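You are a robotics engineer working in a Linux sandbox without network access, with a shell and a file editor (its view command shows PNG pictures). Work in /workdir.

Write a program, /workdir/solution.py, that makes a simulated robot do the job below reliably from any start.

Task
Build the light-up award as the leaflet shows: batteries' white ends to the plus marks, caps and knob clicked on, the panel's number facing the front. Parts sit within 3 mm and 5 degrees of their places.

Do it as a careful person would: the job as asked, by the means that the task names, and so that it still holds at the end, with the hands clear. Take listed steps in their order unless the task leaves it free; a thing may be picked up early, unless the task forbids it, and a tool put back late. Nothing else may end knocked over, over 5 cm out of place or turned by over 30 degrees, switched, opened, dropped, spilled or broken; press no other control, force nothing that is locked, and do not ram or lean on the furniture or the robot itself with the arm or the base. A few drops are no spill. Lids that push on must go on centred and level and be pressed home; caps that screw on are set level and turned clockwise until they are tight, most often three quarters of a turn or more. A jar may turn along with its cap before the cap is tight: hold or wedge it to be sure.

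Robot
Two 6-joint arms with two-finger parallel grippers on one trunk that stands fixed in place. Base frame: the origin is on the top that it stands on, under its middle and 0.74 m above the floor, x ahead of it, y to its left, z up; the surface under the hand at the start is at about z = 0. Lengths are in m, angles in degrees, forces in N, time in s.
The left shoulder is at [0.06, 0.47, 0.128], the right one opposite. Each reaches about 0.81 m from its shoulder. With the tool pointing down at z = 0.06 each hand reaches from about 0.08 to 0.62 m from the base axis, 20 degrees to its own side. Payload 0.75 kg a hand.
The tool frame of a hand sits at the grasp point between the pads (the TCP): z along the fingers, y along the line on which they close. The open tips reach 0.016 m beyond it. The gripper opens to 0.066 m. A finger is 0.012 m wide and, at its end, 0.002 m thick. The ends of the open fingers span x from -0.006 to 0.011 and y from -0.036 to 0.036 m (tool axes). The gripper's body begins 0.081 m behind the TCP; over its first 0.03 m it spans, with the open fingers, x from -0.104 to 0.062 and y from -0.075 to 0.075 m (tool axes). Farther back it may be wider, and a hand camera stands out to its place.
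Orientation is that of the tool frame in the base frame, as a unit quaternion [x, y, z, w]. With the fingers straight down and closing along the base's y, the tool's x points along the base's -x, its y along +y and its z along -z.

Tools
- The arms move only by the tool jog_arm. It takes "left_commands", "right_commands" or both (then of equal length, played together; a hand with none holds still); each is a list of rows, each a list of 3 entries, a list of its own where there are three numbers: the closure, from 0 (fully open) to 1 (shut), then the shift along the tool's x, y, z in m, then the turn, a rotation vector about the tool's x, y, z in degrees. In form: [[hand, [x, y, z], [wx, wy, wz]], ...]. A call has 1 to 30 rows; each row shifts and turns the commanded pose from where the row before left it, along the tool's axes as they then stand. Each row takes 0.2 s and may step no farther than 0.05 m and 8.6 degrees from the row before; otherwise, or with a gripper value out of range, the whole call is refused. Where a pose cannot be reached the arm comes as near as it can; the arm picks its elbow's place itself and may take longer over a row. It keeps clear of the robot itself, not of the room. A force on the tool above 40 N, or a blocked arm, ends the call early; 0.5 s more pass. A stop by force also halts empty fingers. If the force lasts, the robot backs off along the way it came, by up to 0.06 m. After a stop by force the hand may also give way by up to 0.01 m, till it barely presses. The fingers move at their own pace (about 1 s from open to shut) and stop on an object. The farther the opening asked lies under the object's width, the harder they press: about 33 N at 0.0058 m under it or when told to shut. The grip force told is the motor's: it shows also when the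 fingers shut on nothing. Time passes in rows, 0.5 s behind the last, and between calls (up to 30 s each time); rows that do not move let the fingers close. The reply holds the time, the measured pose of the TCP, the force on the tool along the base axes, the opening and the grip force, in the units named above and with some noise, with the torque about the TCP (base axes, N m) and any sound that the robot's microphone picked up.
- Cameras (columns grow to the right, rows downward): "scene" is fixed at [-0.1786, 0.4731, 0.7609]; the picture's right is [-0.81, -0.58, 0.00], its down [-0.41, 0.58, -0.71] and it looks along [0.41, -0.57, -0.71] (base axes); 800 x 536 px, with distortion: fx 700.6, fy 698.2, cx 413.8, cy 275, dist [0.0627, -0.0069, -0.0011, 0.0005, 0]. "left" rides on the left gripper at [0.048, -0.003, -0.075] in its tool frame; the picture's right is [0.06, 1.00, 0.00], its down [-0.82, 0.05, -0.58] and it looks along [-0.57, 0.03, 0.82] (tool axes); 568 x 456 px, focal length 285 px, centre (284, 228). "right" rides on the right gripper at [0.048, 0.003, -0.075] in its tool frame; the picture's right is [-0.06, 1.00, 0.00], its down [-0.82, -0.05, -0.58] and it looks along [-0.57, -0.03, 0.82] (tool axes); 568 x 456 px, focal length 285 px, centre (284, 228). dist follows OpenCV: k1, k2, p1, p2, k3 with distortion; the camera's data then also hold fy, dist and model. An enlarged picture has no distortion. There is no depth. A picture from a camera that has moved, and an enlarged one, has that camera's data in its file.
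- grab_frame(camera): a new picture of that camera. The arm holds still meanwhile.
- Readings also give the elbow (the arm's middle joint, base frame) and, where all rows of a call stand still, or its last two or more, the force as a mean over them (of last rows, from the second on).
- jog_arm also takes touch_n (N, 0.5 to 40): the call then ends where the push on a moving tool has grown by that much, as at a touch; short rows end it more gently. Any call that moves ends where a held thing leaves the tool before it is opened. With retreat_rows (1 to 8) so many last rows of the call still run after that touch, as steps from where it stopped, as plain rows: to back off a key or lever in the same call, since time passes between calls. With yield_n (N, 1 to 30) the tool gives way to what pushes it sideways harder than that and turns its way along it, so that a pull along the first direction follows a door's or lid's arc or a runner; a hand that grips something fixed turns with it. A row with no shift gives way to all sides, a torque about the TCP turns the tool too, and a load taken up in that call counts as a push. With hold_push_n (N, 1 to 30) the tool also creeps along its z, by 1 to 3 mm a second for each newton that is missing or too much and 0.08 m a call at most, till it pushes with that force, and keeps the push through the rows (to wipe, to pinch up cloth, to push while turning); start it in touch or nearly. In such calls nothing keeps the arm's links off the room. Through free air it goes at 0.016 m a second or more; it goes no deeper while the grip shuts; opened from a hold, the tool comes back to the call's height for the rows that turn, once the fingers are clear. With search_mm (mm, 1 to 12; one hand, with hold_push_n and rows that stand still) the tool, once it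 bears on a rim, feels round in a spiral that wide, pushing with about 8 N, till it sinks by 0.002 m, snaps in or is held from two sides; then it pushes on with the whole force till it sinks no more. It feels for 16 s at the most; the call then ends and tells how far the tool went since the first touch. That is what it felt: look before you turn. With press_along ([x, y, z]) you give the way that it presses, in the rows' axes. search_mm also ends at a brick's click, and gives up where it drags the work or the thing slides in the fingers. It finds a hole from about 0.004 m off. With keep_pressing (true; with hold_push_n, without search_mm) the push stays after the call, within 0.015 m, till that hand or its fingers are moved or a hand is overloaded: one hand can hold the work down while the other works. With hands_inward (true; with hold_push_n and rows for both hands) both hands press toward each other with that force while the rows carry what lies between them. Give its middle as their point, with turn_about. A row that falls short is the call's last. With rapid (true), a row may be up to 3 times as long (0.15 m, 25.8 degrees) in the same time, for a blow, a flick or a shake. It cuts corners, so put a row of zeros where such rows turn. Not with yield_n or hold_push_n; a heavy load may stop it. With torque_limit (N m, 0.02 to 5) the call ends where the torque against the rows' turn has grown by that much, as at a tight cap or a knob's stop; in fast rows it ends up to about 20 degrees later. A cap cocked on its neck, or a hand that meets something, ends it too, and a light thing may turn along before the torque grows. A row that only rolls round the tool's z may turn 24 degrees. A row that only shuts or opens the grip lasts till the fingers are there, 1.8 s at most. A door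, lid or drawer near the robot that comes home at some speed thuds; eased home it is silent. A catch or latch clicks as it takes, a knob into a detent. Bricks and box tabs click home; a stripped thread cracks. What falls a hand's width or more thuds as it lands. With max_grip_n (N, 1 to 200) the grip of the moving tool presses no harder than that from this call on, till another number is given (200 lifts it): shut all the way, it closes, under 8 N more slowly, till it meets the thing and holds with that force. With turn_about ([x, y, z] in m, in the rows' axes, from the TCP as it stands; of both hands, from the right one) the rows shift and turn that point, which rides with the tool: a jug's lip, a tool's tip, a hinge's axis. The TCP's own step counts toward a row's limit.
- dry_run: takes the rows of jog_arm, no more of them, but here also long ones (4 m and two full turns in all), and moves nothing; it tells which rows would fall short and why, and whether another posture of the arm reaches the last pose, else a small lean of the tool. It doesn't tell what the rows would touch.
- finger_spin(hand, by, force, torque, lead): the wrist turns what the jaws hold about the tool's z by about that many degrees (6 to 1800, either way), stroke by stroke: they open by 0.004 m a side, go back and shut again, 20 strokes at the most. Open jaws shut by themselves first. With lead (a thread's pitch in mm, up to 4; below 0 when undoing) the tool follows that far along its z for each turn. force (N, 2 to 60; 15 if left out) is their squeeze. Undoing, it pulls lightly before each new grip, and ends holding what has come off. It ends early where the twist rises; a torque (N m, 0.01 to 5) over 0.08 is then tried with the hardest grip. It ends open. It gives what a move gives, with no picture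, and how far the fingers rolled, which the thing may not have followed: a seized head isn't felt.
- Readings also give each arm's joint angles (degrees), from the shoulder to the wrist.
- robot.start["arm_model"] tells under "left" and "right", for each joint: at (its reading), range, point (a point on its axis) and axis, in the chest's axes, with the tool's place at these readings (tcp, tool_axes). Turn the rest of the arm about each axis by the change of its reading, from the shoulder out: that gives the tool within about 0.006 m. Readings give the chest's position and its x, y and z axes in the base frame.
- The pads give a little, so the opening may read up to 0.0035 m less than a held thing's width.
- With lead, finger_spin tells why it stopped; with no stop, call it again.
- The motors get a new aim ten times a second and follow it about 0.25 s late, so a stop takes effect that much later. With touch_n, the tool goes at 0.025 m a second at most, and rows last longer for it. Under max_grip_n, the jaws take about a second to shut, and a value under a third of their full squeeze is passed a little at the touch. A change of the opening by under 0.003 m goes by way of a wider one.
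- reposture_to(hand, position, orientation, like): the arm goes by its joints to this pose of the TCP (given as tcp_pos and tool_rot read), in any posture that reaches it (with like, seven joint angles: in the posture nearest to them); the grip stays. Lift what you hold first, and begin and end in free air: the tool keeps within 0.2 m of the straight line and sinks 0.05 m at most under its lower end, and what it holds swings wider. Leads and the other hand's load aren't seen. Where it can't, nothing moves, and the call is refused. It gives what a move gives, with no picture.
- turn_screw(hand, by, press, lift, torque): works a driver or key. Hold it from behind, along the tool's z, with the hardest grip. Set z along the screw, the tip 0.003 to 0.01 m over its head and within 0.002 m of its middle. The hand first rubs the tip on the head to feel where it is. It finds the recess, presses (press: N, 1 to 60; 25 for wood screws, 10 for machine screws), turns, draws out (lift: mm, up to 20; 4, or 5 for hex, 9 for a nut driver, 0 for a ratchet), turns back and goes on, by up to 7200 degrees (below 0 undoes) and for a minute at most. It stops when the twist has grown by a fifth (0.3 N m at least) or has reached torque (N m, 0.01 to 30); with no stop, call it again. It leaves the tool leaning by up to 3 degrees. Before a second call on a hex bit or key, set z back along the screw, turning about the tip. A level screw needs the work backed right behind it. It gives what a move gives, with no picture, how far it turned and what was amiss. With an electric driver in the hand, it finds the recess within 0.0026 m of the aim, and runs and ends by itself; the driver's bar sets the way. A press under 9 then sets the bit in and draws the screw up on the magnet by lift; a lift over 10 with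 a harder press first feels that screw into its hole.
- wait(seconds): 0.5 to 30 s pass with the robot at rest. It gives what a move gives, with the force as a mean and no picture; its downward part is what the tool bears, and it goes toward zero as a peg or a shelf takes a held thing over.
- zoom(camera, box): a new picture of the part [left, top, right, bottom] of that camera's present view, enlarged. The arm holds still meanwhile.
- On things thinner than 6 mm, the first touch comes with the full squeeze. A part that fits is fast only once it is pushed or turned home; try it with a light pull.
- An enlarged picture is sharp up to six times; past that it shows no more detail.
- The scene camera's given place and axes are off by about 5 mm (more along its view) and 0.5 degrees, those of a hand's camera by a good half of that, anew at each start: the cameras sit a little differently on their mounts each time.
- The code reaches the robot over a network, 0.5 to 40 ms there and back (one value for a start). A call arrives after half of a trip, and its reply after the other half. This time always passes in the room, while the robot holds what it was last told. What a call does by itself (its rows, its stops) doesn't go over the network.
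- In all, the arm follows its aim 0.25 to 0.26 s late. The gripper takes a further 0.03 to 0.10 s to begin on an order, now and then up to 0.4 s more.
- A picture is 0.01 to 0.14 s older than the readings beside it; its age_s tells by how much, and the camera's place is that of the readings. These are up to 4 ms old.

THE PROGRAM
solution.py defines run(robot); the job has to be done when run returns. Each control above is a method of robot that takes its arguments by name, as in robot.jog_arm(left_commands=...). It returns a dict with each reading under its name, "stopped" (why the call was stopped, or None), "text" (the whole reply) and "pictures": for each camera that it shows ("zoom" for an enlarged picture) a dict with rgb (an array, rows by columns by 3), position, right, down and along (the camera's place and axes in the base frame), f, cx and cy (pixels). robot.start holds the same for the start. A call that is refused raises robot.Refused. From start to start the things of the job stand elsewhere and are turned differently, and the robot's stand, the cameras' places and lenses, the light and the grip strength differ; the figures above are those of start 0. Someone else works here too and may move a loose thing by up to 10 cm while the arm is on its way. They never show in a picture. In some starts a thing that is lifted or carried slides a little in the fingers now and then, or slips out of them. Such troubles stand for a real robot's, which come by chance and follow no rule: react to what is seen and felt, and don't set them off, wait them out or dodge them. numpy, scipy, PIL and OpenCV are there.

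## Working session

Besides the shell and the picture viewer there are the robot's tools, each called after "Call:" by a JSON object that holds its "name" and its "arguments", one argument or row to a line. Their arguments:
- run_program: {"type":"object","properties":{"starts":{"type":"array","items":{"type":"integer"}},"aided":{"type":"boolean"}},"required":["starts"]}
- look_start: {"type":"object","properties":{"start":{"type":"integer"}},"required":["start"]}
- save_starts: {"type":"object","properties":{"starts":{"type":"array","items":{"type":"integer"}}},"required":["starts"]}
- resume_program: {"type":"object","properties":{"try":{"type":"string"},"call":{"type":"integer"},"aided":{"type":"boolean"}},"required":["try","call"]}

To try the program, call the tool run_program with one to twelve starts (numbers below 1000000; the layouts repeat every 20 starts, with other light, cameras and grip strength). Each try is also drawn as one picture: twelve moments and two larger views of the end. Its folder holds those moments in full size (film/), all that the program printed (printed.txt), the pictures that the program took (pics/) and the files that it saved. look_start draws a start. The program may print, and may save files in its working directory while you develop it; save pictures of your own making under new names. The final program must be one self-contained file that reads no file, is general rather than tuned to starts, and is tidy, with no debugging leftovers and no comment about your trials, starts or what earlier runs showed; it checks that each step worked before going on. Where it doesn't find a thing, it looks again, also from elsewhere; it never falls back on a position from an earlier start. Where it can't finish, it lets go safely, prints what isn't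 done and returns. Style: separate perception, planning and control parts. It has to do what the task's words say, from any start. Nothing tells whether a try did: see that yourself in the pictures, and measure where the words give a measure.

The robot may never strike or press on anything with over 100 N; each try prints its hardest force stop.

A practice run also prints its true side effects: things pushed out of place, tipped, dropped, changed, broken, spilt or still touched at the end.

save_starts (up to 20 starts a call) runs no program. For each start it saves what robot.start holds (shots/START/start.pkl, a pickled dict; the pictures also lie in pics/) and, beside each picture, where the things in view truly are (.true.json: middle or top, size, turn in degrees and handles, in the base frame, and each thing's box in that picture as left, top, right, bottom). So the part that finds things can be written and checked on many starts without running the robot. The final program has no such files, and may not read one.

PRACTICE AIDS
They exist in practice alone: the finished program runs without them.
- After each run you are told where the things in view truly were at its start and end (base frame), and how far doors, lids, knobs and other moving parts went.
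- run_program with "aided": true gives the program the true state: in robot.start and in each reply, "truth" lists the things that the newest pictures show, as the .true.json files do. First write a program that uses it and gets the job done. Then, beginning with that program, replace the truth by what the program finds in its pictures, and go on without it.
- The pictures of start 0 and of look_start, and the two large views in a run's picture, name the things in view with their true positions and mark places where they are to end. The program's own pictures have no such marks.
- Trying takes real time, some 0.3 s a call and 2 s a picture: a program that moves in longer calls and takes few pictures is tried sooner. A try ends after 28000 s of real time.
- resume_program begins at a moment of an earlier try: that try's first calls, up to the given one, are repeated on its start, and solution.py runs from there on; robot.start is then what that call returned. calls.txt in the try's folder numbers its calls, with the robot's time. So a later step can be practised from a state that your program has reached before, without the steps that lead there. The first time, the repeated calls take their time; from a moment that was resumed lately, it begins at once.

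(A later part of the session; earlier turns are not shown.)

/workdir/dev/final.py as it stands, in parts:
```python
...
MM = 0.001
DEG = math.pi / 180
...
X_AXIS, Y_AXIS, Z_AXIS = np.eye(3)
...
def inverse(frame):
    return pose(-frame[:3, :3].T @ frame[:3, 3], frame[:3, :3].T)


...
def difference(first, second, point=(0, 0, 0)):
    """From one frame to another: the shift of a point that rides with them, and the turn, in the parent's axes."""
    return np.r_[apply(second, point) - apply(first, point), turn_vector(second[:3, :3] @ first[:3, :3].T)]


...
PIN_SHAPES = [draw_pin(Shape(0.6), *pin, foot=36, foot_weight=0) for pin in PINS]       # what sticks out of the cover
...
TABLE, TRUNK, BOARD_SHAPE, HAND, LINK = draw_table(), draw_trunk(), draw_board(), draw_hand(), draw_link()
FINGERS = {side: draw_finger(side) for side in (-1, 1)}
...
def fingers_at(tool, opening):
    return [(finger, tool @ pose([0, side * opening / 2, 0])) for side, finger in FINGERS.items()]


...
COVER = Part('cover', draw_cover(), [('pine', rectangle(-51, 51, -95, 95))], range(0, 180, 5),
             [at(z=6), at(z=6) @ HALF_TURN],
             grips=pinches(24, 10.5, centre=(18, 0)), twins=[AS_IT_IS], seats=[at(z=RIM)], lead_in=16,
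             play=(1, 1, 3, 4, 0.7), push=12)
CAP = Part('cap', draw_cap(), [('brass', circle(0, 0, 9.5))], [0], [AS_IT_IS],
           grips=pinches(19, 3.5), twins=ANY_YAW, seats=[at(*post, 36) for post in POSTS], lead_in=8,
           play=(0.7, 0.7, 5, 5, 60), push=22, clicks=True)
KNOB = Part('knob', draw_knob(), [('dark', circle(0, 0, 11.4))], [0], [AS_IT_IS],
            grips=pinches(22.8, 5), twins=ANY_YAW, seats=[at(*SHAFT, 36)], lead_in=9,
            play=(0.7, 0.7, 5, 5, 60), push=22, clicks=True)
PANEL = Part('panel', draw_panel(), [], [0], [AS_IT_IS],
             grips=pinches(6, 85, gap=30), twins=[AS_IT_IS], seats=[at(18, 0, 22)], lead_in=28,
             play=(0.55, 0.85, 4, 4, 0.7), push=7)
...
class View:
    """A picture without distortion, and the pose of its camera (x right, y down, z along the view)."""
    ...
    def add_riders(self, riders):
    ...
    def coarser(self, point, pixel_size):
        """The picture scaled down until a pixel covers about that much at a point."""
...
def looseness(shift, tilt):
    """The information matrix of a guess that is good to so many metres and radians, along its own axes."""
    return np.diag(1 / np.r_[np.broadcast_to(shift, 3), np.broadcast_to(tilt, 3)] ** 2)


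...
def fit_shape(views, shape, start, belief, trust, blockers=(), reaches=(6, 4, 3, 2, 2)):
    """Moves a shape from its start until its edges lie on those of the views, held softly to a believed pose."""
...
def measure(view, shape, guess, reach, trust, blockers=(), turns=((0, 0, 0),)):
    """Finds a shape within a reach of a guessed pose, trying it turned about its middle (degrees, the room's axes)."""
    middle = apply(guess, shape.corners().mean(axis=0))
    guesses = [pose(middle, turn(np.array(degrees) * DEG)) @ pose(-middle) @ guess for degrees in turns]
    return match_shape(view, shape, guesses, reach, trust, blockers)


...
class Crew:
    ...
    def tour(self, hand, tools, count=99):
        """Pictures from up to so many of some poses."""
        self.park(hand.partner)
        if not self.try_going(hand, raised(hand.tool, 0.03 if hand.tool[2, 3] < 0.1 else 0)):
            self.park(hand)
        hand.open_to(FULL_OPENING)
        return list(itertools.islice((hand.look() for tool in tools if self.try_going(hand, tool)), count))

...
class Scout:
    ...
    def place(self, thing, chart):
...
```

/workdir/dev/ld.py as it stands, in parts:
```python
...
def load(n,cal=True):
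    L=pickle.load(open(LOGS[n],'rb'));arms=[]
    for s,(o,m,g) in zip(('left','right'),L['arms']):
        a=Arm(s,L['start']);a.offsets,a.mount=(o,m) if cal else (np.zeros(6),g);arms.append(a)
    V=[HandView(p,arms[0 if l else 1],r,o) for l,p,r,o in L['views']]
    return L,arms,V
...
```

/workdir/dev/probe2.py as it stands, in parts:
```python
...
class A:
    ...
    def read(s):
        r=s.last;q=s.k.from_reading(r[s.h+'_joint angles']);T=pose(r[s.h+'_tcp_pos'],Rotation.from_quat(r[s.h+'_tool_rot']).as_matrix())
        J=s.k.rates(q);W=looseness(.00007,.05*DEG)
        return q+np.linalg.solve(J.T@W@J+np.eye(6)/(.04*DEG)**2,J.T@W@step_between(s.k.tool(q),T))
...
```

```bash
cd /workdir/dev && cat s25_cal.py s30_plan.py s32_grasp.py
```

```text
# ======================================================================================================================
# Perception: calibrating the arms on the base
# ======================================================================================================================

class HandView(View):
    """A picture of a hand's camera, with the joint readings from which its pose follows."""

    def __init__(self, picture, arm, reading, opening):
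        super().__init__(picture['rgb'], None, picture['f'], np.array([picture['cx'], picture['cy']]) - PIXEL_MIDDLE,
                         source=arm.side)
        self.arm, self.reading, self.opening = arm, reading, opening
        self.repose()

    def repose(self):
        self.tool = self.arm.tool(self.reading + self.arm.offsets)
        self.camera = self.tool @ self.arm.mount
        self.riders, self.valid = [], np.ones_like(self.valid)
        self.add_riders(fingers_at(inverse(self.arm.mount), self.opening))


def whitener(information, shift, tilt):
    """Scales a pose error to standard deviations, given a fit's information and a floor of doubt."""
    return np.linalg.cholesky(np.linalg.inv(np.linalg.inv(information) + np.linalg.inv(looseness(shift, tilt)))).T


def sight_fingers(views):
    """The camera's pose on the tool as the open fingers show it, and the whitener of its error."""
    both = Shape()
    both.edges = np.vstack([finger.edges + np.r_[place[:3, 3], np.zeros(11)]
                            for finger, place in fingers_at(np.eye(4), views[0].opening)])
    mount = views[0].arm.mount
    plain = [View(view.rgb, mount, view.focal, view.centre) for view in views]
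    starts = [pose(np.array([x, y, 0]) * MM) for x in (-4, 0, 4) for y in (-4, 0, 4)]
    trust = looseness(4 * MM, 0.4 * DEG)
    best = max((fit_shape(plain[::2], both, start, np.eye(4), trust, reaches=(12, 8, 6, 4, 3)) for start in starts),
               key=lambda fit: fit.support)
    fit = fit_shape(plain, both, best.place, np.eye(4), trust, reaches=(3, 2, 2))
    return inverse(fit.place) @ mount, whitener(fit.information, 0.4 * MM, 0.3 * DEG)


class Calibration:
    """Solves for both arms' joint offsets and camera mounts, and for the base's place, from sightings of the base."""

    DOUBT = np.r_[[2 * DEG] * 6, [3 * MM] * 3, [0.3 * DEG] * 3]
    BASE_DOUBT = np.array([0.05, 0.05, 10 * DEG])

    def __init__(self, arms, base):
        self.arms, self.given_mounts = arms, [arm.mount.copy() for arm in arms]
        self.first_guess = pose([*base[:2, 3], BOARD_TOP], rot_z(heading(base[:3, 0])))
        self.base = self.first_guess
        self.sightings, self.fingers = [], {}
        self.unknowns = np.zeros(27)

    def sight(self, view, guess):
        """Adds a view, if it shows the base near a guessed pose."""
        if view.shows(view.project(apply(guess, BASE.edges[:, :3]))).mean() < 0.45:
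            return
        ray = unit(guess[:3, 3] - view.eye)
        guesses = [pose(guess[:3, 3] + ray * depth, turn(ray * roll * DEG) @ guess[:3, :3])
                   for roll in (0, -3, 3, -6, 6) for depth in (0, -0.012, 0.012)]
        fit = match_shape(view, BASE, guesses, 0.04, looseness(0.03, 6 * DEG))
        if fit.support > 0.72 and fit.count > 300:
            self.sightings.append((self.arms.index(view.arm), view.reading, inverse(view.camera) @ fit.place,
                                   whitener(fit.information, 0.4 * MM, 0.08 * DEG)))

    def count(self, arm):
        return sum(self.arms[sighting[0]] is arm for sighting in self.sightings)

    def unpack(self, unknowns):
        x, y, yaw = unknowns[24:] * self.BASE_DOUBT
        values = unknowns[:24].reshape(2, 12) * self.DOUBT
        mounts = [stepped(np.eye(4), value[6:]) @ given for value, given in zip(values, self.given_mounts)]
        return values[:, :6], mounts, self.first_guess @ pose([x, y, 0], rot_z(yaw))

    def errors(self, unknowns):
        offsets, mounts, base = self.unpack(unknowns)
        errors = [unknowns]
        for index, reading, seen, scale in self.sightings:
            camera = self.arms[index].tool(reading + offsets[index]) @ mounts[index]
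            errors.append(scale @ step_between(camera @ seen, base))
        for arm, (mount, scale) in self.fingers.items():
            errors.append(scale @ step_between(np.eye(4), mount @ inverse(mounts[self.arms.index(arm)])))
        return np.concatenate(errors)

    def solve(self):
        for loss in ('linear', 'cauchy'):
            self.unknowns = least_squares(self.errors, self.unknowns, loss=loss, f_scale=3, max_nfev=6).x
        offsets, mounts, self.base = self.unpack(self.unknowns)
        for arm, offset, mount in zip(self.arms, offsets, mounts):
            arm.offsets, arm.mount = offset, mount


# ======================================================================================================================
# Planning: clearance, routes and places to look from
# ======================================================================================================================

HORIZON = 0.04       # clearances beyond this all count the same
TRAVEL_CLEARANCE = 0.02
STRAY_TOP = BOARD_TOP + 0.012       # as high as things may lie that have been moved unseen
HAND_SKIN = HAND.skin(14 * MM)
FINGER_SKINS = {side: np.vstack([finger.solids[0].skin(4 * MM), finger.skin(10 * MM)])
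                for side, finger in FINGERS.items()}


class Obstacles:
    """Placed shapes that are in the way, and those that are to be given a wide berth."""

    def __init__(self, placed, shunned=(), above=-math.inf):
        solids = [(solid, place, berth) for group, berth in ((placed, 0.0), (shunned, 0.025))
                  for shape, place in group for solid in shape.solids
                  if apply(place, solid.corners)[:, 2].max() > above]
        self.planes = [solid.planes @ inverse(place) - [0, 0, 0, berth] for solid, place, berth in solids]
        self.low = np.array([apply(place, solid.corners).min(axis=0) - berth for solid, place, berth in solids])
        self.high = np.array([apply(place, solid.corners).max(axis=0) + berth for solid, place, berth in solids])

    def gap(self, points, radius=0.0, least=HORIZON):
        """How near balls around the points come to anything, if that is nearer than the least so far."""
        apart = np.maximum(self.low - points.max(axis=0), points.min(axis=0) - self.high).max(axis=1) - radius
        for index in np.argsort(apart):
            if apart[index] >= least:
                break
            planes = self.planes[index]
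            gap = (points @ planes[:, :3].T + planes[:, 3]).max(axis=1).min() - radius
            least = min(least, max(gap, apart[index]))
        return least


class Mover:
    """An arm among obstacles, with its jaws at some opening and perhaps a load (points in the tool's frame)."""

    def __init__(self, arm, obstacles, opening, load=None):
        self.arm, self.obstacles, self.load = arm, obstacles, load
        self.fingers = [skin + [0, side * opening / 2, 0] for side, skin in FINGER_SKINS.items()]

    def clearance(self, joints, enough=HORIZON):
        points, _, tool = self.arm.chain(joints)
        least = self.obstacles.gap(np.linspace(points[2], points[3], 6), 0.055, enough)
        least = self.obstacles.gap(apply(tool, HAND_SKIN), 0.005, least)
        for skin in self.fingers + ([] if self.load is None else [self.load]):
            least = self.obstacles.gap(apply(tool, skin), 0.0, least)
        return least

    def headroom(self, joints, enough=HORIZON):
        """The clearance, also from whatever may lie about on the table."""
        riding = np.vstack(self.fingers + ([] if self.load is None else [self.load]))
        return self.clearance(joints, min(enough, apply(self.arm.tool(joints), riding)[:, 2].min() - STRAY_TOP))

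    def exits(self, joints):
        """Ways up from a posture into free air: straight up, back along the fingers, by the shoulder, or aslant."""
        tool, needed = self.arm.tool(joints), min(self.clearance(joints), 0.008) - 0.002
        lever = np.linalg.norm(tool[:2, 3] - self.arm.shoulder[:2])
        styles = (lambda rise: self.arm.reach(raised(tool, rise), -3 * DEG),
                  lambda rise: self.arm.reach(tool @ pose([0, 0, -rise]), -3 * DEG),
                  lambda rise: joints - np.eye(6)[1] * rise / max(lever, 0.3),
                  lambda rise: self.arm.reach(shifted(tool, [0.4 * rise, 0, rise]), -3 * DEG),
                  lambda rise: self.arm.reach(shifted(tool, [-0.4 * rise, 0, rise]), -3 * DEG))
        found = [[joints]] if self.headroom(joints) >= TRAVEL_CLEARANCE else []
        for style in styles:
            path = [joints]
            for count in range(1, 17):
                after = style(count * 0.015)
                if after is None or np.abs(after - path[-1]).max() > 25 * DEG:
                    break
                if self.clearance(after, needed) < needed:
                    break
                path = path + [after]
                if count in (1, 2, 3, 5, 7, 10, 13, 16) and self.headroom(after) >= TRAVEL_CLEARANCE:
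                    found.append(path)
        return found

    def crossing(self, first, last, needed):
        """The joints turned evenly from one posture to another, or None if that comes too near to something."""
        reach = np.array([0.6, 0.6, 0.5, 0.25, 0.25, 0.15])
        count = math.ceil(max(np.linalg.norm((last - first) * reach) / 0.025, 1))
        path = list(np.linspace(first, last, count + 1)[1:])
        middle_first = sorted(range(count - 1), key=lambda index: abs(index - count / 2))
        return path if all(self.headroom(path[index], needed) >= needed for index in middle_first) else None

    def route(self, start, goal):
        """Legs of a path that keeps clear of everything, each a list of postures; None if there is none."""
        needed = min(self.headroom(start), self.headroom(goal), TRAVEL_CLEARANCE)
        near = np.abs(goal - start).max() < 12 * DEG
        direct = self.crossing(start, goal, 0.8 * needed if near and needed > 0 else TRAVEL_CLEARANCE)
        if direct:
            return [direct]
        pairs = sorted(itertools.product(self.exits(start), self.exits(goal)),
                       key=lambda pair: len(pair[0]) + len(pair[1]))
        for out, back in pairs:
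            across = self.crossing(out[-1], back[-1], TRAVEL_CLEARANCE)
            if across:
                return [leg for leg in (out[1:], across, back[-2::-1]) if leg]
        return None


def straight_path(arm, start, goal, step=0.01):
    """Postures that take the tool straight to a goal, or None if one is out of reach."""
    first = arm.tool(start)
    between = step_between(first, goal)
    count = math.ceil(max(np.linalg.norm(between[:3]) / step, np.linalg.norm(between[3:]) / (4 * DEG), 1))
    path = [arm.reach(blend(first, goal, share), -4 * DEG) for share in np.arange(1, count + 1) / count]
    return None if any(joints is None for joints in path) else path


CLEAR_RAY = unit([-0.2, 0, 1])      # in the tool's axes: the middle of what a hand's camera sees above the fingertips


def looking_at(arm, target, ray, yaw, distance):
    """The tool pose from which the hand's camera sees a target along a ray, with the picture turned by a yaw."""
    upright = rot_z(yaw) @ DOWN
    rotation = turn_onto(upright @ CLEAR_RAY, ray) @ upright
    return pose(target - unit(ray) * distance - rotation @ arm.mount[:3, 3], rotation)


def survey_poses(arm):
    """High poses from which a hand's camera sees its half of the table."""
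    side = np.sign(arm.shoulder[1])
    rows = ((0.13, 0.15), (0.27, 0.2), (0.41, 0.26), (0.56, 0.29))
    poses = []
    for (y, eye_y), order in (((0.4, 0.38), 1), ((0.11, 0.17), -1)):
        for x, eye_x in rows[::order]:
            ray = np.array([x - eye_x, 0, -0.37])
            tool = looking_at(arm, np.array([x, side * eye_y, 0]), ray, 0.0, np.linalg.norm(ray))
            poses.append(tool)
    return poses


def varied_poses(arm, target, chance):
    """A long, varied series of poses that show a target from well above it."""
    for _ in range(3000):
        ray = np.r_[chance.uniform(-0.8, 0.8, 2), -1]
        tool = looking_at(arm, target, ray, chance.uniform(-100, 100) * DEG, chance.uniform(0.22, 0.32))
        if tool[2, 3] > 0.185 and arm.reach(tool, 3 * DEG) is not None:
            yield tool


def vantage_poses(mover, target, azimuths, dips, distances):
    """Free poses from which a hand's camera sees a target; the earlier angles and distances are preferred."""
    options = itertools.product(enumerate(azimuths), enumerate(dips), enumerate(distances))
    for option in sorted(options, key=lambda option: sum(rank for rank, _ in option)):
        azimuth, dip, distance = (value for _, value in option)
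        for yaw in range(0, 360, 30):
            tool = looking_at(mover.arm, target, rot_z(azimuth) @ rot_y(dip) @ X_AXIS, yaw * DEG, distance)
            joints = mover.arm.reach(tool, 3 * DEG)
            if joints is not None and mover.headroom(joints) > TRAVEL_CLEARANCE:
                yield tool


# ======================================================================================================================
# Planning: which hand takes a part, and how
# ======================================================================================================================

HOVER = 0.04                    # the height above a grasp from which the hand looks at a part
SIGHTING_HEIGHT = 0.025         # the height above a seat's rim from which a held part is measured against it
DETOUR_COST = 2.0
TOPPLING_ROLL = 56 * DEG        # past the bar's tipping point, with the gripper's body just clear of the board

# Start and goal are poses of the part; a handling that is not final ends at a stop on the board.
Handling = collections.namedtuple('Handling', 'arm grip start goal cost final', defaults=[False])


def strain(mover, tool):
    """How awkward it is to come down to a tool pose; infinite where it cannot be done."""
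    postures = [mover.arm.reach(raised(tool, height), 2 * DEG) for height in (0, 4 * MM, HOVER / 2, HOVER + 0.01)]
    if any(joints is None for joints in postures) or mover.clearance(postures[0], 1 * MM) < 1 * MM:
        return math.inf
    gap = HORIZON
    for joints in postures[1:]:
        gap = mover.clearance(joints, gap)
    return (3.5 * MM / max(gap, 1e-6)) ** 4 + (6 * DEG / min(mover.arm.leeway(joints) for joints in postures)) ** 2


def easiest(mover, places, grip):
    """The least strain with which a grip can be had at one of some places, and that place."""
    return min(((strain(mover, place @ grip.tool), place) for place in places), key=lambda option: option[0],
               default=(math.inf, None))


def plan_handling(arms, obstacles, grips, starts, goals, bound=20.0):
    """The easiest way to bring a part from one of some poses to one of some others in one go, or None.
    The arms come each with a surcharge for using it."""
    best = None
    for grip, arm in itertools.product(grips, arms):
        cost = grip.cost + arms[arm]
        if cost >= bound:
            continue
        taking, start = easiest(Mover(arm, obstacles, grip.taking), starts, grip)
        if cost + taking < bound:
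            leaving, goal = easiest(Mover(arm, obstacles, grip.leaving), goals, grip)
            if cost + taking + leaving < bound:
                bound = cost + taking + leaving
                best = Handling(arm, grip, start, goal, bound)
    return best


def free_spots(bench, thing, count):
    """Frames on the board, at various yaws, where a thing could lie with room around it; near to the base first."""
    around = Obstacles(bench.solids(but=[thing]), above=BOARD_TOP + 1 * MM)
    grid = sorted(itertools.product((-105, -55, 0, 55, 105), range(-300, 301, 50)), key=lambda spot: math.hypot(*spot))
    centres = [bench.base.place @ at(*spot) for spot in grid]
    roomy = [centre for centre in centres if around.gap(raised(centre, 3 * MM)[None, :3, 3]) > 0.03]
    spots = [centre @ yaw for centre in roomy for yaw in ANY_YAW[::3]]
    skins = [apply(spot @ thing.kind.rests[0], thing.kind.skin) for spot in spots]
    return [spot for spot, skin in zip(spots, skins)
            if around.gap(skin) > 0.015 and bench.ground(skin[:, :2]).all()][:count]


def plan_toppling(arms, bench, bar):
    """A handling that takes a fallen bar by its upper edge and sets it down rolled past its tipping point."""
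    rest, width, height = (BAR_ON_ITS_SIDE, 16, 14) if bar.place[2, 2] > -0.5 else (BAR_UPSIDE_DOWN, 14, 16)
    grips = [grip._replace(tool=inverse(rest) @ grip.tool) for along in (10, 30, -25, 48)
             for grip in pinches(width, height - 6, along, gap=10, cost=(along / 40) ** 2)]
    tipped = pose(rotation=rot_y(-TOPPLING_ROLL)) @ rest
    tipped = raised(tipped, 4 * MM - apply(tipped, BAR.skin)[:, 2].min())
    return plan_handling(arms, Obstacles(bench.solids(but=[bar])), sorted(grips, key=lambda grip: grip.cost),
                         [bar.place], [spot @ tipped for spot in free_spots(bench, bar, 160)])


def plan_way(arms, bench, thing, seat):
    """The first handling on a part's easiest way to a seat, or None."""
    kind, obstacles = thing.kind, Obstacles(bench.solids(but=[thing]))
    if kind is BAR and thing.place[2, 2] < 0.7:
        return plan_toppling(arms, bench, thing)

    def between(start, goal, bound):
        return plan_handling(arms, obstacles, kind.grips, [start @ twin for twin in kind.twins],
                             [goal @ twin for twin in kind.twins], bound)

    direct = between(thing.place, seat, 20.0)
    best, bound = (direct._replace(final=True), direct.cost) if direct else (None, 20.0)
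    for spot in free_spots(bench, thing, 80) if kind is not PANEL else ():
        stop = spot @ kind.rests[0]
        onward = between(stop, seat, min(bound - DETOUR_COST - 1, 3 + max(arms.values())))
        first = onward and between(thing.place, stop, bound - DETOUR_COST - onward.cost)
        if first:
            best = first._replace(cost=first.cost + onward.cost + DETOUR_COST)
            bound = best.cost - 0.2
    return best
```

```bash
cd /workdir/dev && cat dbg.py ld.py e5.py mk.sh lg.sh
```

```text
# ---- development wrapper (not part of the final program)
import pickle,os,time,json,base64
np.set_printoptions(precision=2,suppress=True,linewidth=200)
_log=open('log.txt','w',buffering=1);_S=dict(calls=0,pic=0,job=None)
def L(*a): print('[%d]'%_S['calls'],*a,file=_log)
class _R:
    def __init__(s,r): s.r=r;s.start=r.start;s.Refused=r.Refused
    def __getattr__(s,n):
        def f(**k):
            _S['calls']+=1;rep=getattr(s.r,n)(**k)
            new=set(rep)-_S.setdefault('keys',set(rep));_S['keys']|=new
            for x in new:
                if 'times' not in x and 'allow' not in x: L('NEWKEY',x,str(rep[x])[:200])
            if rep['stopped']: L('STOPPED',rep['stopped'])
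            for x in rep:
                if 'sound' in x or 'heard' in x: L('SOUND',rep[x])
            _S['truth']=rep.get('truth')
            return rep
        return f
def _wrap(o,name,after=None,before=None):
    g=o is None;f=globals()[name] if g else getattr(o,name)
    def w(*a,**k):
        if before: before(*a,**k)
        r=f(*a,**k)
        if after: after(r,*a,**k)
        return r
    globals().__setitem__(name,w) if g else setattr(o,name,w)
def _name(shape): return 'rod' if shape is ROD.shape else next((k.name.split()[-1] for k in ORDER+(BASE_KIND,STAND,LEAFLET) if k.shape is shape),'pin%d'%PIN_SHAPES.index(shape) if shape in PIN_SHAPES else '?')
def _fit(fit,view,shape,guess,reach,trust,blockers=(),*a,**k):
    _S['pic']+=1;d=difference(guess,fit.place)
    L('  fit#%d %s sup %.2f n %d d'%(_S['pic'],_name(shape),fit.support,fit.count),np.r_[d[:3]/MM,d[3:]/DEG].round(1),'sd',(fit.spread()[:3]/MM))
    im=view.rgb[...,::-1].copy()
    for u in EdgeSamples(view,shape,fit.place,blockers).pixels: cv2.circle(im,tuple((u*16).round().astype(int).tolist()),12,(0,255,0),-1,cv2.LINE_AA,4)
    os.makedirs('fits',exist_ok=True);cv2.imwrite('fits/%03d.jpg'%_S['pic'],im)
    pickle.dump(dict(png=cv2.imencode('.png',view.rgb)[1],camera=view.camera,focal=view.focal,centre=view.centre,tool=getattr(view,'tool',None),opening=getattr(view,'opening',None),source=view.source,shape=_name(shape),guess=guess,place=fit.place,trust=trust,reach=reach,
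        blockers=[(_name(s) if _name(s)!='?' else 'hand' if s is HAND else 'link' if s is LINK else 'f1' if s is FINGERS[1] else 'f-1',p) for s,p in blockers]),open('fits/%03d.pkl'%_S['pic'],'wb'))
_wrap(None,'measure',_fit)
def _sent(r,h,*a,**k):
    x=''
    if h.held: x=' part %s'%(apply(inverse(_S['gauge'].base if _S.get('gauge') and _S['gauge'].hand is h else _S['job'].bench.base.place),(h.tool@h.hold)[:3,3])/MM).round(1)
    L('   ',h.side[0],_S.get('what',''),(h.tool[:3,3]/MM).round(1),'b %.1f w %.1f'%(h.bearing,h.width/MM)+x);_S.setdefault('hist',[]).append((_S['calls'],h.side,_S.get('what'),h.command.copy(),h.reading.copy(),h.force,h.bearing))
_wrap(Hand,'send',_sent)
for _n in('follow','correct','sink','ease_off','push_down','open_to','shut','still_holds'): _wrap(Hand,_n,before=lambda *a,_n=_n,**k:_S.update(what=_n))
_U=np.r_[[MM]*3,[DEG]*3]
_wrap(Hand,'aim',lambda r,h,g,p,t,height=0,**k:L('  aimed',h.miss(g,p,height)[0]/_U))
_wrap(Hand,'feel_in',lambda r,h,g,p,*a:L('FEEL',r,_S['calls']-_S['c0'],h.miss(g,p)[0]/_U),lambda *a:_S.update(c0=_S['calls']))
_wrap(Builder,'approach',lambda r,b,h,g,a:L('APPROACH',r,'left %.1f'%((h.height_over(g.entry(),g.foot())+g.kind.lead_in)/MM)))
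_wrap(Builder,'press',before=lambda *a:L('PRESS'))
_wrap(Builder,'set_down',before=lambda *a:L('SETDOWN'))
_wrap(Onlooker,'watch',lambda r,g,*a:L('  SEEN',step_between(g.seat,r.place)/_U))
_wrap(None,'led_glow',lambda r,*a:r==r and L('  glow %.3f'%r))
_wrap(Gauge,'__init__',lambda r,g,*a:_S.update(gauge=g))
def _rel(r,g,*a,**k):
    p=inverse(g.base)@g.hand.tool@g.hand.hold;L('  REL',(p[:3,3]/MM).round(2),(turn_vector(p[:3,:3]@rot_z(-round(heading(p[:3,0])/math.pi)*math.pi))/DEG).round(1))
_wrap(Gauge,'sight_base',lambda r,g:g.hand.held and _rel(r,g))
_wrap(None,'weigh_up',lambda r,h:L('  hold',(h.hold[:3,3]/MM),'up',h.hold[:2,2]/DEG))
for _c in(Gauge,Onlooker): _wrap(_c,'sight_part',lambda r,g:L('CHECK',g.kind.name,None if r is None else difference(g.aimed,r,g.kind.middle)/_U))
_wrap(Builder,'choose',lambda r,*a:(lambda t,p:L('PICK',t.kind.name,p.arm.side,'final' if p.final else 'STOP','tilt %.0f cost %.1f'%(angle_between((p.start@p.grip.tool)[:3,2],-Z_AXIS)/DEG,p.cost),t.place[:3,3]/MM))(*r))
_wrap(Gauge,'find_part',lambda r,g,v,k,s:k is not g.kind and L('INSIDE',k.name,None if r is None else difference(s,r,k.middle)/_U))
_wrap(Scout,'search',lambda r,s,t:L('FOUND',t.kind.name,t.place[:3,3]/MM),lambda s,t:L('SEARCH',t.kind.name))
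_wrap(Calibration,'solve',lambda r,c:L('cal',len(c.sightings),'rms %.2f'%np.sqrt((c.errors(c.unknowns)[27:]**2).mean()),c.base[:3,3]/MM))
_wrap(Scout,'survey',lambda r,s:[L('at',t.kind.name,None if t.place is None else (t.place[:3,3]/MM).round()) for t in [s.bench.leaflet]+s.bench.parts])
_wrap(Setback,'__init__',lambda r,s,*a:L('SETBACK',*a))
def _snap(b,kind,seat):
    L('INSTALL',kind.name,seat[:3,3]/MM,'cpu %.0f'%time.process_time());B=b.bench;_S['gauge']=None
    pickle.dump(dict(calls=_S['calls'],casts=B.casts,things=[(t.place,t.seat,t.sure) for t in [B.base,B.leaflet,B.stand]+B.parts],start=_S['start'],
        hands=[(h.arm.offsets,h.arm.mount,{k:getattr(h,k) for k in('reading','command','way','lost','closure','given_mount','width','force')}) for h in b.crew.hands]),open('snap_%d.pkl'%_S['calls'],'wb'))
_wrap(Builder,'advance',before=_snap)
_init=Builder.__init__
def _restore(b,robot):
    path=robot.start['time']>1
    if path: d=pickle.loads(base64.b64decode(_SNAP));robot.start=d['start']
    _S['start']={k:v for k,v in robot.start.items() if k!='truth'}
    _init(b,robot);_S['job']=b
    if path:
        B=b.bench;B.casts=d['casts'];_S['calls']=d['calls']
        for t,(p,s,*u) in zip([B.base,B.leaflet,B.stand]+B.parts,d['things']): t.place,t.seat,t.sure=p,s,(u+[p is not None])[0]
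        b.scout.survey=lambda:True
        for h,(o,m,x) in zip(b.crew.hands,d['hands']): h.arm.offsets,h.arm.mount=o,m;h.__dict__.update(x)
Builder.__init__=_restore
_run=run
def run(robot):
    try: _run(_R(robot))
    except Exception:
        import traceback;L(traceback.format_exc());print(traceback.format_exc()[-400:])
    pickle.dump(_S.get('hist'),open('hist.pkl','wb'))
    L('END calls',_S['calls'])
    L('END cpu %.0f'%time.process_time())
import pickle,glob,time
for f in('s00_head','s05_kin','s10_kit','s11_parts','s12_kinds','s20_fit','s22_find','s25_cal','s30_plan'): exec(open(f'/workdir/dev/{f}.py').read())
np.set_printoptions(precision=2,suppress=True,linewidth=200)
LOGS={int(p.split('start')[1].split('/')[0]):p for p in sorted(glob.glob('/workdir/runs/00[89]_start*/log.pkl'))}
def load(n,cal=True):
    L=pickle.load(open(LOGS[n],'rb'));arms=[]
    for s,(o,m,g) in zip(('left','right'),L['arms']):
        a=Arm(s,L['start']);a.offsets,a.mount=(o,m) if cal else (np.zeros(6),g);arms.append(a)
    V=[HandView(p,arms[0 if l else 1],r,o) for l,p,r,o in L['views']]
    return L,arms,V
def overlay(view,items,blockers=(),scale=1,im=None):
    if im is None: im=cv2.resize(view.rgb[...,::-1],None,fx=scale,fy=scale,interpolation=cv2.INTER_CUBIC)
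    for k,(sh,pl) in enumerate(items):
        s=EdgeSamples(view,sh,pl,blockers)
        for u in s.pixels: cv2.circle(im,tuple((((u+.5)*scale-.5)*16).round().astype(int).tolist()),12,[(0,255,0),(255,0,255),(255,255,0),(0,0,255)][k%4],-1,cv2.LINE_AA,4)
    return im
def mont(ims,cols,sc=1,out='/tmp/m.png'):
    ims=[cv2.resize(i,None,fx=sc,fy=sc,interpolation=cv2.INTER_AREA if sc<1 else cv2.INTER_CUBIC) for i in ims]
    h=max(i.shape[0] for i in ims);w=max(i.shape[1] for i in ims);M=np.zeros(((len(ims)+cols-1)//cols*h,cols*w,3),np.uint8)
    for k,i in enumerate(ims):
        r,c=divmod(k,cols);M[r*h:r*h+i.shape[0],c*w:c*w+i.shape[1]]=i if i.ndim==3 else i[...,None]
    cv2.imwrite(out,M)
def truth_guesses(L):
    tb=[t for t in L['truth'] if t['name']=='light kit board'][0]['centre'];d=L['base'][:3,3]-[tb[0]-.02,tb[1],.015]
    out=[]
    for t in L['truth']:
        c=np.array(t['centre'])+d;y=t['yaw']*DEG+math.pi/2;n=t['name']
        if n=='led bar': out.append((n,BAR,[pose(c,rot_z(y)@rot_y(r))@pose([0,0,-.008]) for r in((0,) if t['tilt']<45 else (math.pi/2,-math.pi/2))]))
        if n=='teal battery': out.append((n,BATTERY,[pose(c,rot_z(y+r)) for r in(0,math.pi)]))
        if n=='slotted cover': out.append((n,COVER,[pose(c-[0,0,.011],rot_z(y+r)) for r in(0,math.pi)]))
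        if n=='dome cap': out.append((n,CAP,[pose(c-[0,0,.007])]))
        if n=='dimmer knob': out.append((n,KNOB,[pose(c-[0,0,.008])]))
        if n=='light base': out.append((n,BASE_KIND,[L['base']]))
        if n=='light-up award leaflet': out.append((n,LEAFLET,[pose([*c[:2],0],rot_z(y))@pose([-.0965,0,0])]))
        if n=='engraved panel': out.append(('stand',STAND,[pose([*c[:2],.015])]))
    return out
SH=dict(rod=ROD.shape,bar=BAR.shape,battery=BATTERY.shape,cover=COVER.shape,cap=CAP.shape,knob=KNOB.shape,panel=PANEL.shape,base=BASE,stand=STAND.shape,leaflet=LEAFLET.shape,hand=HAND,link=LINK,f1=FINGERS[1]);SH['f-1']=FINGERS[-1];SH.update({'pin%d'%i:p for i,p in enumerate(PIN_SHAPES)})
def lfit(run,n):
    d=pickle.load(open(f'/workdir/runs/{run}/fits/{n:03d}.pkl','rb'))
    v=View(cv2.imdecode(d['png'],1),d['camera'],d['focal'],d['centre'],source=d['source'])
    if d['tool'] is not None:
        v.tool=d['tool'];v.add_riders(fingers_at(inverse(v.camera)@v.tool,d['opening']))
    d['view']=v;d['blockers']=[(SH[s],p) for s,p in d['blockers']];return d
def crop(im,view,pts,scale,m=15):
    u=view.project(pts)*scale;a=np.maximum(u.min(0)-m*scale,0).astype(int);b=(u.max(0)+m*scale).astype(int);return im[a[1]:b[1],a[0]:b[0]]
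for f in('s32_grasp','s40_hand','s50_crew','s55_gauge','s60_job'): exec(open(f'/workdir/dev/{f}.py').read())
def lsnap(run,call):
    d=pickle.load(open(f'/workdir/runs/{run}/snap_{call}.pkl','rb'))
    class R: start=d['start']
    b=Builder(R());B=b.bench;B.casts=d['casts']
    for t,(p,s,u) in zip([B.base,B.leaflet,B.stand]+B.parts,d['things']): t.place,t.seat,t.sure=p,s,u
    for h,(o,m,x) in zip(b.crew.hands,d['hands']): h.arm.offsets,h.arm.mount=o,m;h.__dict__.update(x)
    b.H={h[0]:h for h in pickle.load(open(f'/workdir/runs/{run}/hist.pkl','rb'))}
    return b
_V=[]
def _tour(g,tag):
    w=g.watcher;w.open_to(FULL_OPENING)
    lowered=[(shape, raised(place,-.03)) for shape, place in g.hand.body()]
    for az in ((30,45,62,75,88,100,115) if tag=='above' else (115,100,88,75,62,45,30)):
        if g.crew.view_from(w,g.outline(g.kind.lead_in),g.bench.screens(),np.array([az,az+5])*DEG,g.DIPS,g.DISTANCES,shunned=lowered):
            h=(inverse(g.base)@g.hand.tool@g.hand.hold)[2,3]-g.seat[2,3]
            v=w.look_at(g.outline(h),.02)
            _V.append(dict(tag=tag,az=az,rgb=cv2.imencode('.png',v.rgb)[1],camera=v.camera,focal=v.focal,centre=v.centre,wtool=v.tool,opening=v.opening,tool=g.hand.tool,hold=g.hand.hold,base=g.base,width=g.hand.width,joints=g.hand.joints,body=[p for _,p in g.hand.body()]))
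    pickle.dump(_V,open('tour.pkl','wb'))
def _approach(b,hand,gauge,aside):
    _tour(gauge,'above')
    hand.aim(gauge.entry(), gauge.foot(), tolerance((1.5, 1.5, 4), 1), 10 * MM)
    hand.sink_to(gauge.entry(), gauge.foot(), 7 * MM)
    _tour(gauge,'near')
    raise ValueError('done')
Builder.approach=_approach
#!/bin/bash
# ./mk.sh [final] | ./mk.sh [snap=path] [extra.py ...]
cd /workdir/dev
cat s[0-9][0-9]_*.py > final.py
if [ "$1" = final ]; then cp final.py ../solution.py; else
  cat final.py dbg.py > ../solution.py
  for a in "$@"; do
    case $a in snap=*) echo "_SNAP='$(base64 -w0 /workdir/runs/${a#snap=})'" >> ../solution.py;; *) cat $a >> ../solution.py;; esac
  done
fi
cd .. && python -c "import solution" && wc -l dev/final.py; rm -rf __pycache__ log.txt
#!/bin/bash
# lg.sh run [from to] : brief log ; with from/to the full one
f=$(ls -d /workdir/runs/$1*/ | head -1)log.txt
if [ -n "$2" ]; then awk -F'[][]' -v a=$2 -v b=$3 '$2>=a && $2<=b' $f | cut -c1-140; else grep -E 'SETBACK|STOPPED|SEARCH|FOUND|PICK|FEEL|APPROACH|CHECK|PRESS|SETDOWN|INSIDE|END|Error|SOUND|File' $f | cut -c1-130; fi
```

```bash
cd /workdir/dev && cat > t80.py <<'EOF'
exec(open('ld.py').read())
import sys
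U=np.r_[[MM]*3,[DEG]*3]
def views_of(run,tag):
    D=[d for d in pickle.load(open(f'/workdir/runs/{run}/tour.pkl','rb')) if d['tag']==tag]
    out={}
    for d in D:
        v=View(cv2.imdecode(d['rgb'],1),d['camera'],d['focal'],d['centre'])
        v.add_riders(fingers_at(inverse(v.camera)@d['wtool'],d['opening']))
        body=list(zip([HAND,FINGERS[-1],FINGERS[1],LINK,LINK],d['body']))
        base=d['base']
        scr=[(k.shape,base@s) for k in (CAP,KNOB) for s in k.seats]+[(p,base) for p in PIN_SHAPES]
        fit=measure(v,COVER.shape,base@COVER.seats[0],12*MM,looseness(8*MM,1.5*DEG),scr+body)
        seen=fit.place@inverse(COVER.seats[0])
        v.camera=inverse(seen)@v.camera
        v.body=[(s,inverse(base)@p) for s,p in body]+[(COVER.shape,COVER.seats[0])]
        v.guess=inverse(base)@d['tool']@d['hold'];v.cfit=fit;v.tool=inverse(base)@d['tool']
        out[d['az']]=v
    return out
if __name__=='__main__':
  R={}
  for run in ('027_start153','028_start151','029_start142','030_start149'):
    for tag in('above','near'):
        V=views_of(run,tag);R[run,tag]=V
        print(run,tag,{a:round(v.cfit.support,2) for a,v in V.items()})
        v0=list(V.values())[0];g=v0.guess
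        sw=np.outer((0,-3,3,-7,7,-12,12),X_AXIS);tr=looseness(7*MM,2*DEG)
        S={a:measure(v,PANEL.shape,v.guess,14*MM,tr,v.body,sw) for a,v in V.items()}
        J=max((fit_shape([v.coarser(g[:3,3],1.2*MM) for v in V.values()],PANEL.shape,f.place,g,tr,v0.body,(8,6,4,3,2)) for f in S.values()),key=lambda f:f.support)
        J=fit_shape(list(V.values()),PANEL.shape,J.place,g,tr,v0.body,(5,3,3,2))
        print('  joint',difference(PANEL.seats[0],J.place,PANEL.foot)/U,'sup %.2f'%J.support,'guess off',difference(J.place,g,PANEL.foot)/U)
        for a,f in S.items(): print('   ',a,difference(J.place,f.place,PANEL.foot)/U,'sup %.2f'%f.support,'tool',difference(v0.tool,V[a].tool)[:3]/MM)
        R[run,tag]=(V,J.place)
  pickle.dump({k:J for k,(V,J) in R.items()},open('/tmp/J.pkl','wb'))
EOF
time python t80.py
```

```text
027_start153 above {30: np.float64(0.86), 45: np.float64(0.93), 62: np.float64(0.88), 75: np.float64(0.96), 88: np.float64(0.79), 100: np.float64(0.83), 115: np.float64(0.87)}
  joint [-1.16 -1.87 49.03  0.55  0.21 -0.19] sup 0.62 guess off [ 1.37  0.23  0.76  0.07 -0.11  0.18]
    30 [-0.23 -0.25  2.01 -0.42  0.34 -0.39] sup 0.66 tool [0. 0. 0.]
    45 [ 0.1  -0.09  0.16 -0.03  0.25 -0.01] sup 0.69 tool [-0.13 -0.19 -1.16]
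    62 [-0.5  -0.67  0.39 -0.06  0.01 -0.22] sup 0.72 tool [-0.15 -0.17 -1.41]
    75 [-0.69 -1.32  0.69 -0.36  0.4  -0.07] sup 0.74 tool [-0.14 -0.09 -1.69]
    88 [ -1.02 -24.06 -10.87  -3.62  -2.33  -0.14] sup 0.61 tool [-0.14 -0.09 -1.78]
    100 [-0.08 -0.59 -0.74 -0.18 -0.13  0.28] sup 0.65 tool [-0.12 -0.1  -2.  ]
    115 [  3.15  -7.45 -16.07  -1.18  -0.68   1.3 ] sup 0.50 tool [-0.12 -0.11 -2.19]
027_start153 near {115: np.float64(0.73), 100: np.float64(0.94), 88: np.float64(0.84), 75: np.float64(0.82), 62: np.float64(0.76), 45: np.float64(0.87), 30: np.float64(0.97)}
  joint [-0.02 -0.56 32.81 -1.   -0.32 -0.33] sup 0.61 guess off [ 1.    0.32  1.67  0.13 -0.38  0.06]
    115 [ 0.11 -0.13  2.28 -0.25 -0.42  0.26] sup 0.69 tool [0. 0. 0.]
    100 [ 0.08  0.29  1.34  0.14 -0.55  0.26] sup 0.67 tool [ 0.41  0.08 -0.76]
    88 [ -1.52 -12.14   2.2   -2.36   0.18  -0.25] sup 0.64 tool [ 0.65 -0.13 -1.09]
    75 [-0.19 -0.71  1.39 -0.36 -0.    0.01] sup 0.77 tool [ 0.76 -0.15 -1.49]
    62 [-0.19 -0.34  0.31 -0.2   0.09 -0.1 ] sup 0.72 tool [ 0.6   0.1  -2.37]
    45 [-6.26 -5.    0.88 -0.97  1.43 -1.89] sup 0.72 tool [ 0.69  0.1  -2.65]
    30 [-8.72 -5.29  1.15 -0.98  1.25 -2.41] sup 0.74 tool [ 0.87 -0.24 -2.94]
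028_start151 above {30: np.float64(0.94), 45: np.float64(0.91), 62: np.float64(0.74), 75: np.float64(0.87), 88: np.float64(0.79), 100: np.float64(0.87), 115: np.float64(0.93)}
  joint [-1.32 -0.44 45.52  1.14 -0.2  -0.4 ] sup 0.60 guess off [ 1.76  1.53  1.96 -0.34  0.02  0.14]
    30 [ 0.01  0.03  2.49 -0.3   0.2  -0.36] sup 0.68 tool [0. 0. 0.]
    45 [ 0.48  0.23  0.87 -0.21  0.07 -0.01] sup 0.74 tool [-0.12 -0.57 -0.75]
    62 [-0.24 -0.58  0.42 -0.2  -0.06 -0.14] sup 0.66 tool [ 0.16 -0.75 -2.04]
    75 [-0.34 -0.84  0.29 -0.31  0.11 -0.06] sup 0.70 tool [ 0.16 -0.64 -2.64]
    88 [ -3.98 -17.74  -7.07  -0.12  -1.53   1.23] sup 0.63 tool [ 0.2  -0.68 -2.81]
    100 [ 0.07 -1.37 -0.18 -0.46 -0.04  0.11] sup 0.68 tool [ 0.2  -0.68 -3.1 ]
    115 [ 0.2  -0.75 -0.58 -0.27 -0.22  0.23] sup 0.74 tool [ 0.09 -0.9  -3.41]
028_start151 near {115: np.float64(0.77), 100: np.float64(0.86), 88: np.float64(0.84), 75: np.float64(0.79), 62: np.float64(0.65), 45: np.float64(0.87), 30: np.float64(0.87)}
  joint [-1.5  -1.45 30.3  -0.24  0.14 -0.07] sup 0.50 guess off [ 1.67  1.34  3.21 -0.32 -0.3   0.1 ]
    115 [ 0.24 -0.09  4.01 -0.43 -0.62  0.19] sup 0.72 tool [0. 0. 0.]
    100 [ 0.15  2.94  4.34  4.91 -0.34  0.14] sup 0.63 tool [ 0.2  -0.2  -0.21]
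    88 [ 0.06 -1.29  4.26 -0.26 -0.08 -0.05] sup 0.65 tool [ 0.31 -0.31 -0.4 ]
    75 [ 0.08 -0.62  3.32 -0.27 -0.36 -0.04] sup 0.76 tool [ 0.5  -0.4  -0.81]
    62 [-2.62 -3.99  2.82 -0.87  0.24 -0.96] sup 0.73 tool [ 0.49 -0.22 -1.31]
    45 [-1.61 -1.29  0.23 -0.49  0.64 -0.75] sup 0.72 tool [ 0.79 -0.21 -3.31]
    30 [ 0.29  0.3  -0.4  -0.08  0.03 -0.38] sup 0.76 tool [ 0.89 -0.2  -4.21]
029_start142 above {30: np.float64(0.96), 45: np.float64(0.93), 62: np.float64(0.87), 75: np.float64(0.91), 88: np.float64(0.81), 100: np.float64(0.87), 115: np.float64(0.9)}
  joint [-0.42  1.25 49.7   1.63  0.26  0.26] sup 0.55 guess off [ 0.18 -0.04 -0.03 -0.75 -0.2  -0.19]
    30 [ 0.27 -0.22  0.62 -0.27  0.27 -0.3 ] sup 0.65 tool [0. 0. 0.]
    45 [ 0.12 -0.19  0.31 -0.37  0.27 -0.24] sup 0.65 tool [-0.01  0.1  -0.25]
    62 [-0.46 -0.68  0.2  -0.2  -0.04 -0.33] sup 0.73 tool [ 0.01 -0.03 -0.62]
    75 [-0.68 -1.44 -0.23 -0.24  0.19 -0.16] sup 0.59 tool [-0.05 -0.5  -1.53]
    88 [-3.41 -6.63 -9.85 -2.07  0.89  2.39] sup 0.64 tool [-0.02 -0.26 -1.81]
    100 [-0.05 -0.43 -1.7  -0.15  0.14  0.12] sup 0.64 tool [-0.03 -0.22 -2.13]
    115 [-0.47  0.37 -2.45 -0.06  0.05  0.18] sup 0.63 tool [-0.11 -0.35 -2.43]
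029_start142 near {115: np.float64(0.72), 100: np.float64(0.85), 88: np.float64(0.89), 75: np.float64(0.82), 62: np.float64(0.73), 45: np.float64(0.81), 30: np.float64(0.9)}
  joint [-0.69 -0.28 32.58  0.46  0.28  0.31] sup 0.59 guess off [ 0.18  0.38  1.56 -0.86 -0.48 -0.23]
    115 [ 0.1  -0.09  1.95 -0.45 -0.39  0.26] sup 0.71 tool [0. 0. 0.]
    100 [-0.6  10.99 -0.25  5.91 -0.13  0.07] sup 0.66 tool [ 0.19 -0.28 -0.12]
    88 [ -0.95 -13.34   8.72  -5.47   0.12  -0.05] sup 0.64 tool [ 0.38 -0.39 -0.44]
    75 [-0.23 -0.7   1.92 -0.58 -0.04 -0.06] sup 0.75 tool [ 0.47 -0.48 -0.73]
    62 [-0.23 -0.64  0.67 -0.42 -0.04 -0.29] sup 0.77 tool [ 0.19 -0.61 -1.45]
    45 [-4.39 -3.85 -0.1  -1.54  1.7  -1.35] sup 0.76 tool [ 0.11 -0.78 -2.13]
    30 [-5.19 -3.76 -0.28 -1.85  2.42 -1.3 ] sup 0.72 tool [ 0.13 -0.81 -2.45]
030_start149 above {30: np.float64(0.93), 45: np.float64(0.92), 62: np.float64(0.87), 75: np.float64(0.96), 88: np.float64(0.87), 100: np.float64(0.9), 115: np.float64(0.92)}
  joint [ 1.38 -2.31 53.01  1.55 -0.62  0.27] sup 0.64 guess off [ 0.47  4.07 -2.64 -0.99  0.26 -0.37]
    30 [ 0.21  0.05  0.97 -0.2   0.06 -0.29] sup 0.69 tool [0. 0. 0.]
    45 [ 0.38  0.13  0.49 -0.07  0.08 -0.06] sup 0.66 tool [-0.1  -0.11 -0.19]
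    62 [-0.08 -0.01  0.05 -0.09  0.08 -0.06] sup 0.73 tool [-0.03 -0.29 -1.01]
    75 [-0.25 -0.41  0.1  -0.22  0.1  -0.08] sup 0.73 tool [-0.03 -0.39 -1.39]
    88 [-0.11 -1.18  0.3  -0.46  0.39  0.01] sup 0.65 tool [-0.02 -0.34 -1.1 ]
    100 [-0.09 -0.91 -0.14 -0.41 -0.05  0.13] sup 0.66 tool [-0.02 -0.34 -1.29]
    115 [  1.1   -1.63 -19.31  -1.09  -0.47   0.35] sup 0.52 tool [-0.06 -0.41 -1.53]
030_start149 near {115: np.float64(0.79), 100: np.float64(0.9), 88: np.float64(0.76), 75: np.float64(0.88), 62: np.float64(0.93), 45: np.float64(0.8), 30: np.float64(0.91)}
  joint [ 0.53 -4.23 37.73  0.2  -0.95  0.39] sup 0.70 guess off [ 0.2   3.32 -2.98 -1.01  0.13 -0.37]
    115 [-0.13  0.47 -0.13 -0.16 -0.3   0.09] sup 0.68 tool [0. 0. 0.]
    100 [ 0.06 -0.04  0.94  0.5  -0.38  0.1 ] sup 0.67 tool [ 0.1  -0.06 -0.32]
    88 [-2.17 -6.3   1.37  0.19  0.58  0.57] sup 0.61 tool [ 0.17  0.06 -0.43]
    75 [ 0.01 -0.39  0.55 -0.52  0.14 -0.02] sup 0.74 tool [ 0.27  0.16 -0.52]
    62 [-0.05 -0.04  0.14 -0.28  0.11 -0.13] sup 0.76 tool [ 0.37  0.26 -0.72]
    45 [ 0.45  0.56 -0.57  0.05  0.16 -0.06] sup 0.65 tool [ 0.46  0.48 -0.95]
    30 [-0.05  0.28 -0.31 -0.17  0.41 -0.21] sup 0.64 tool [ 0.49  0.6  -1.05]
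real	0m16.348s
user	0m16.162s
sys	0m0.332s
```

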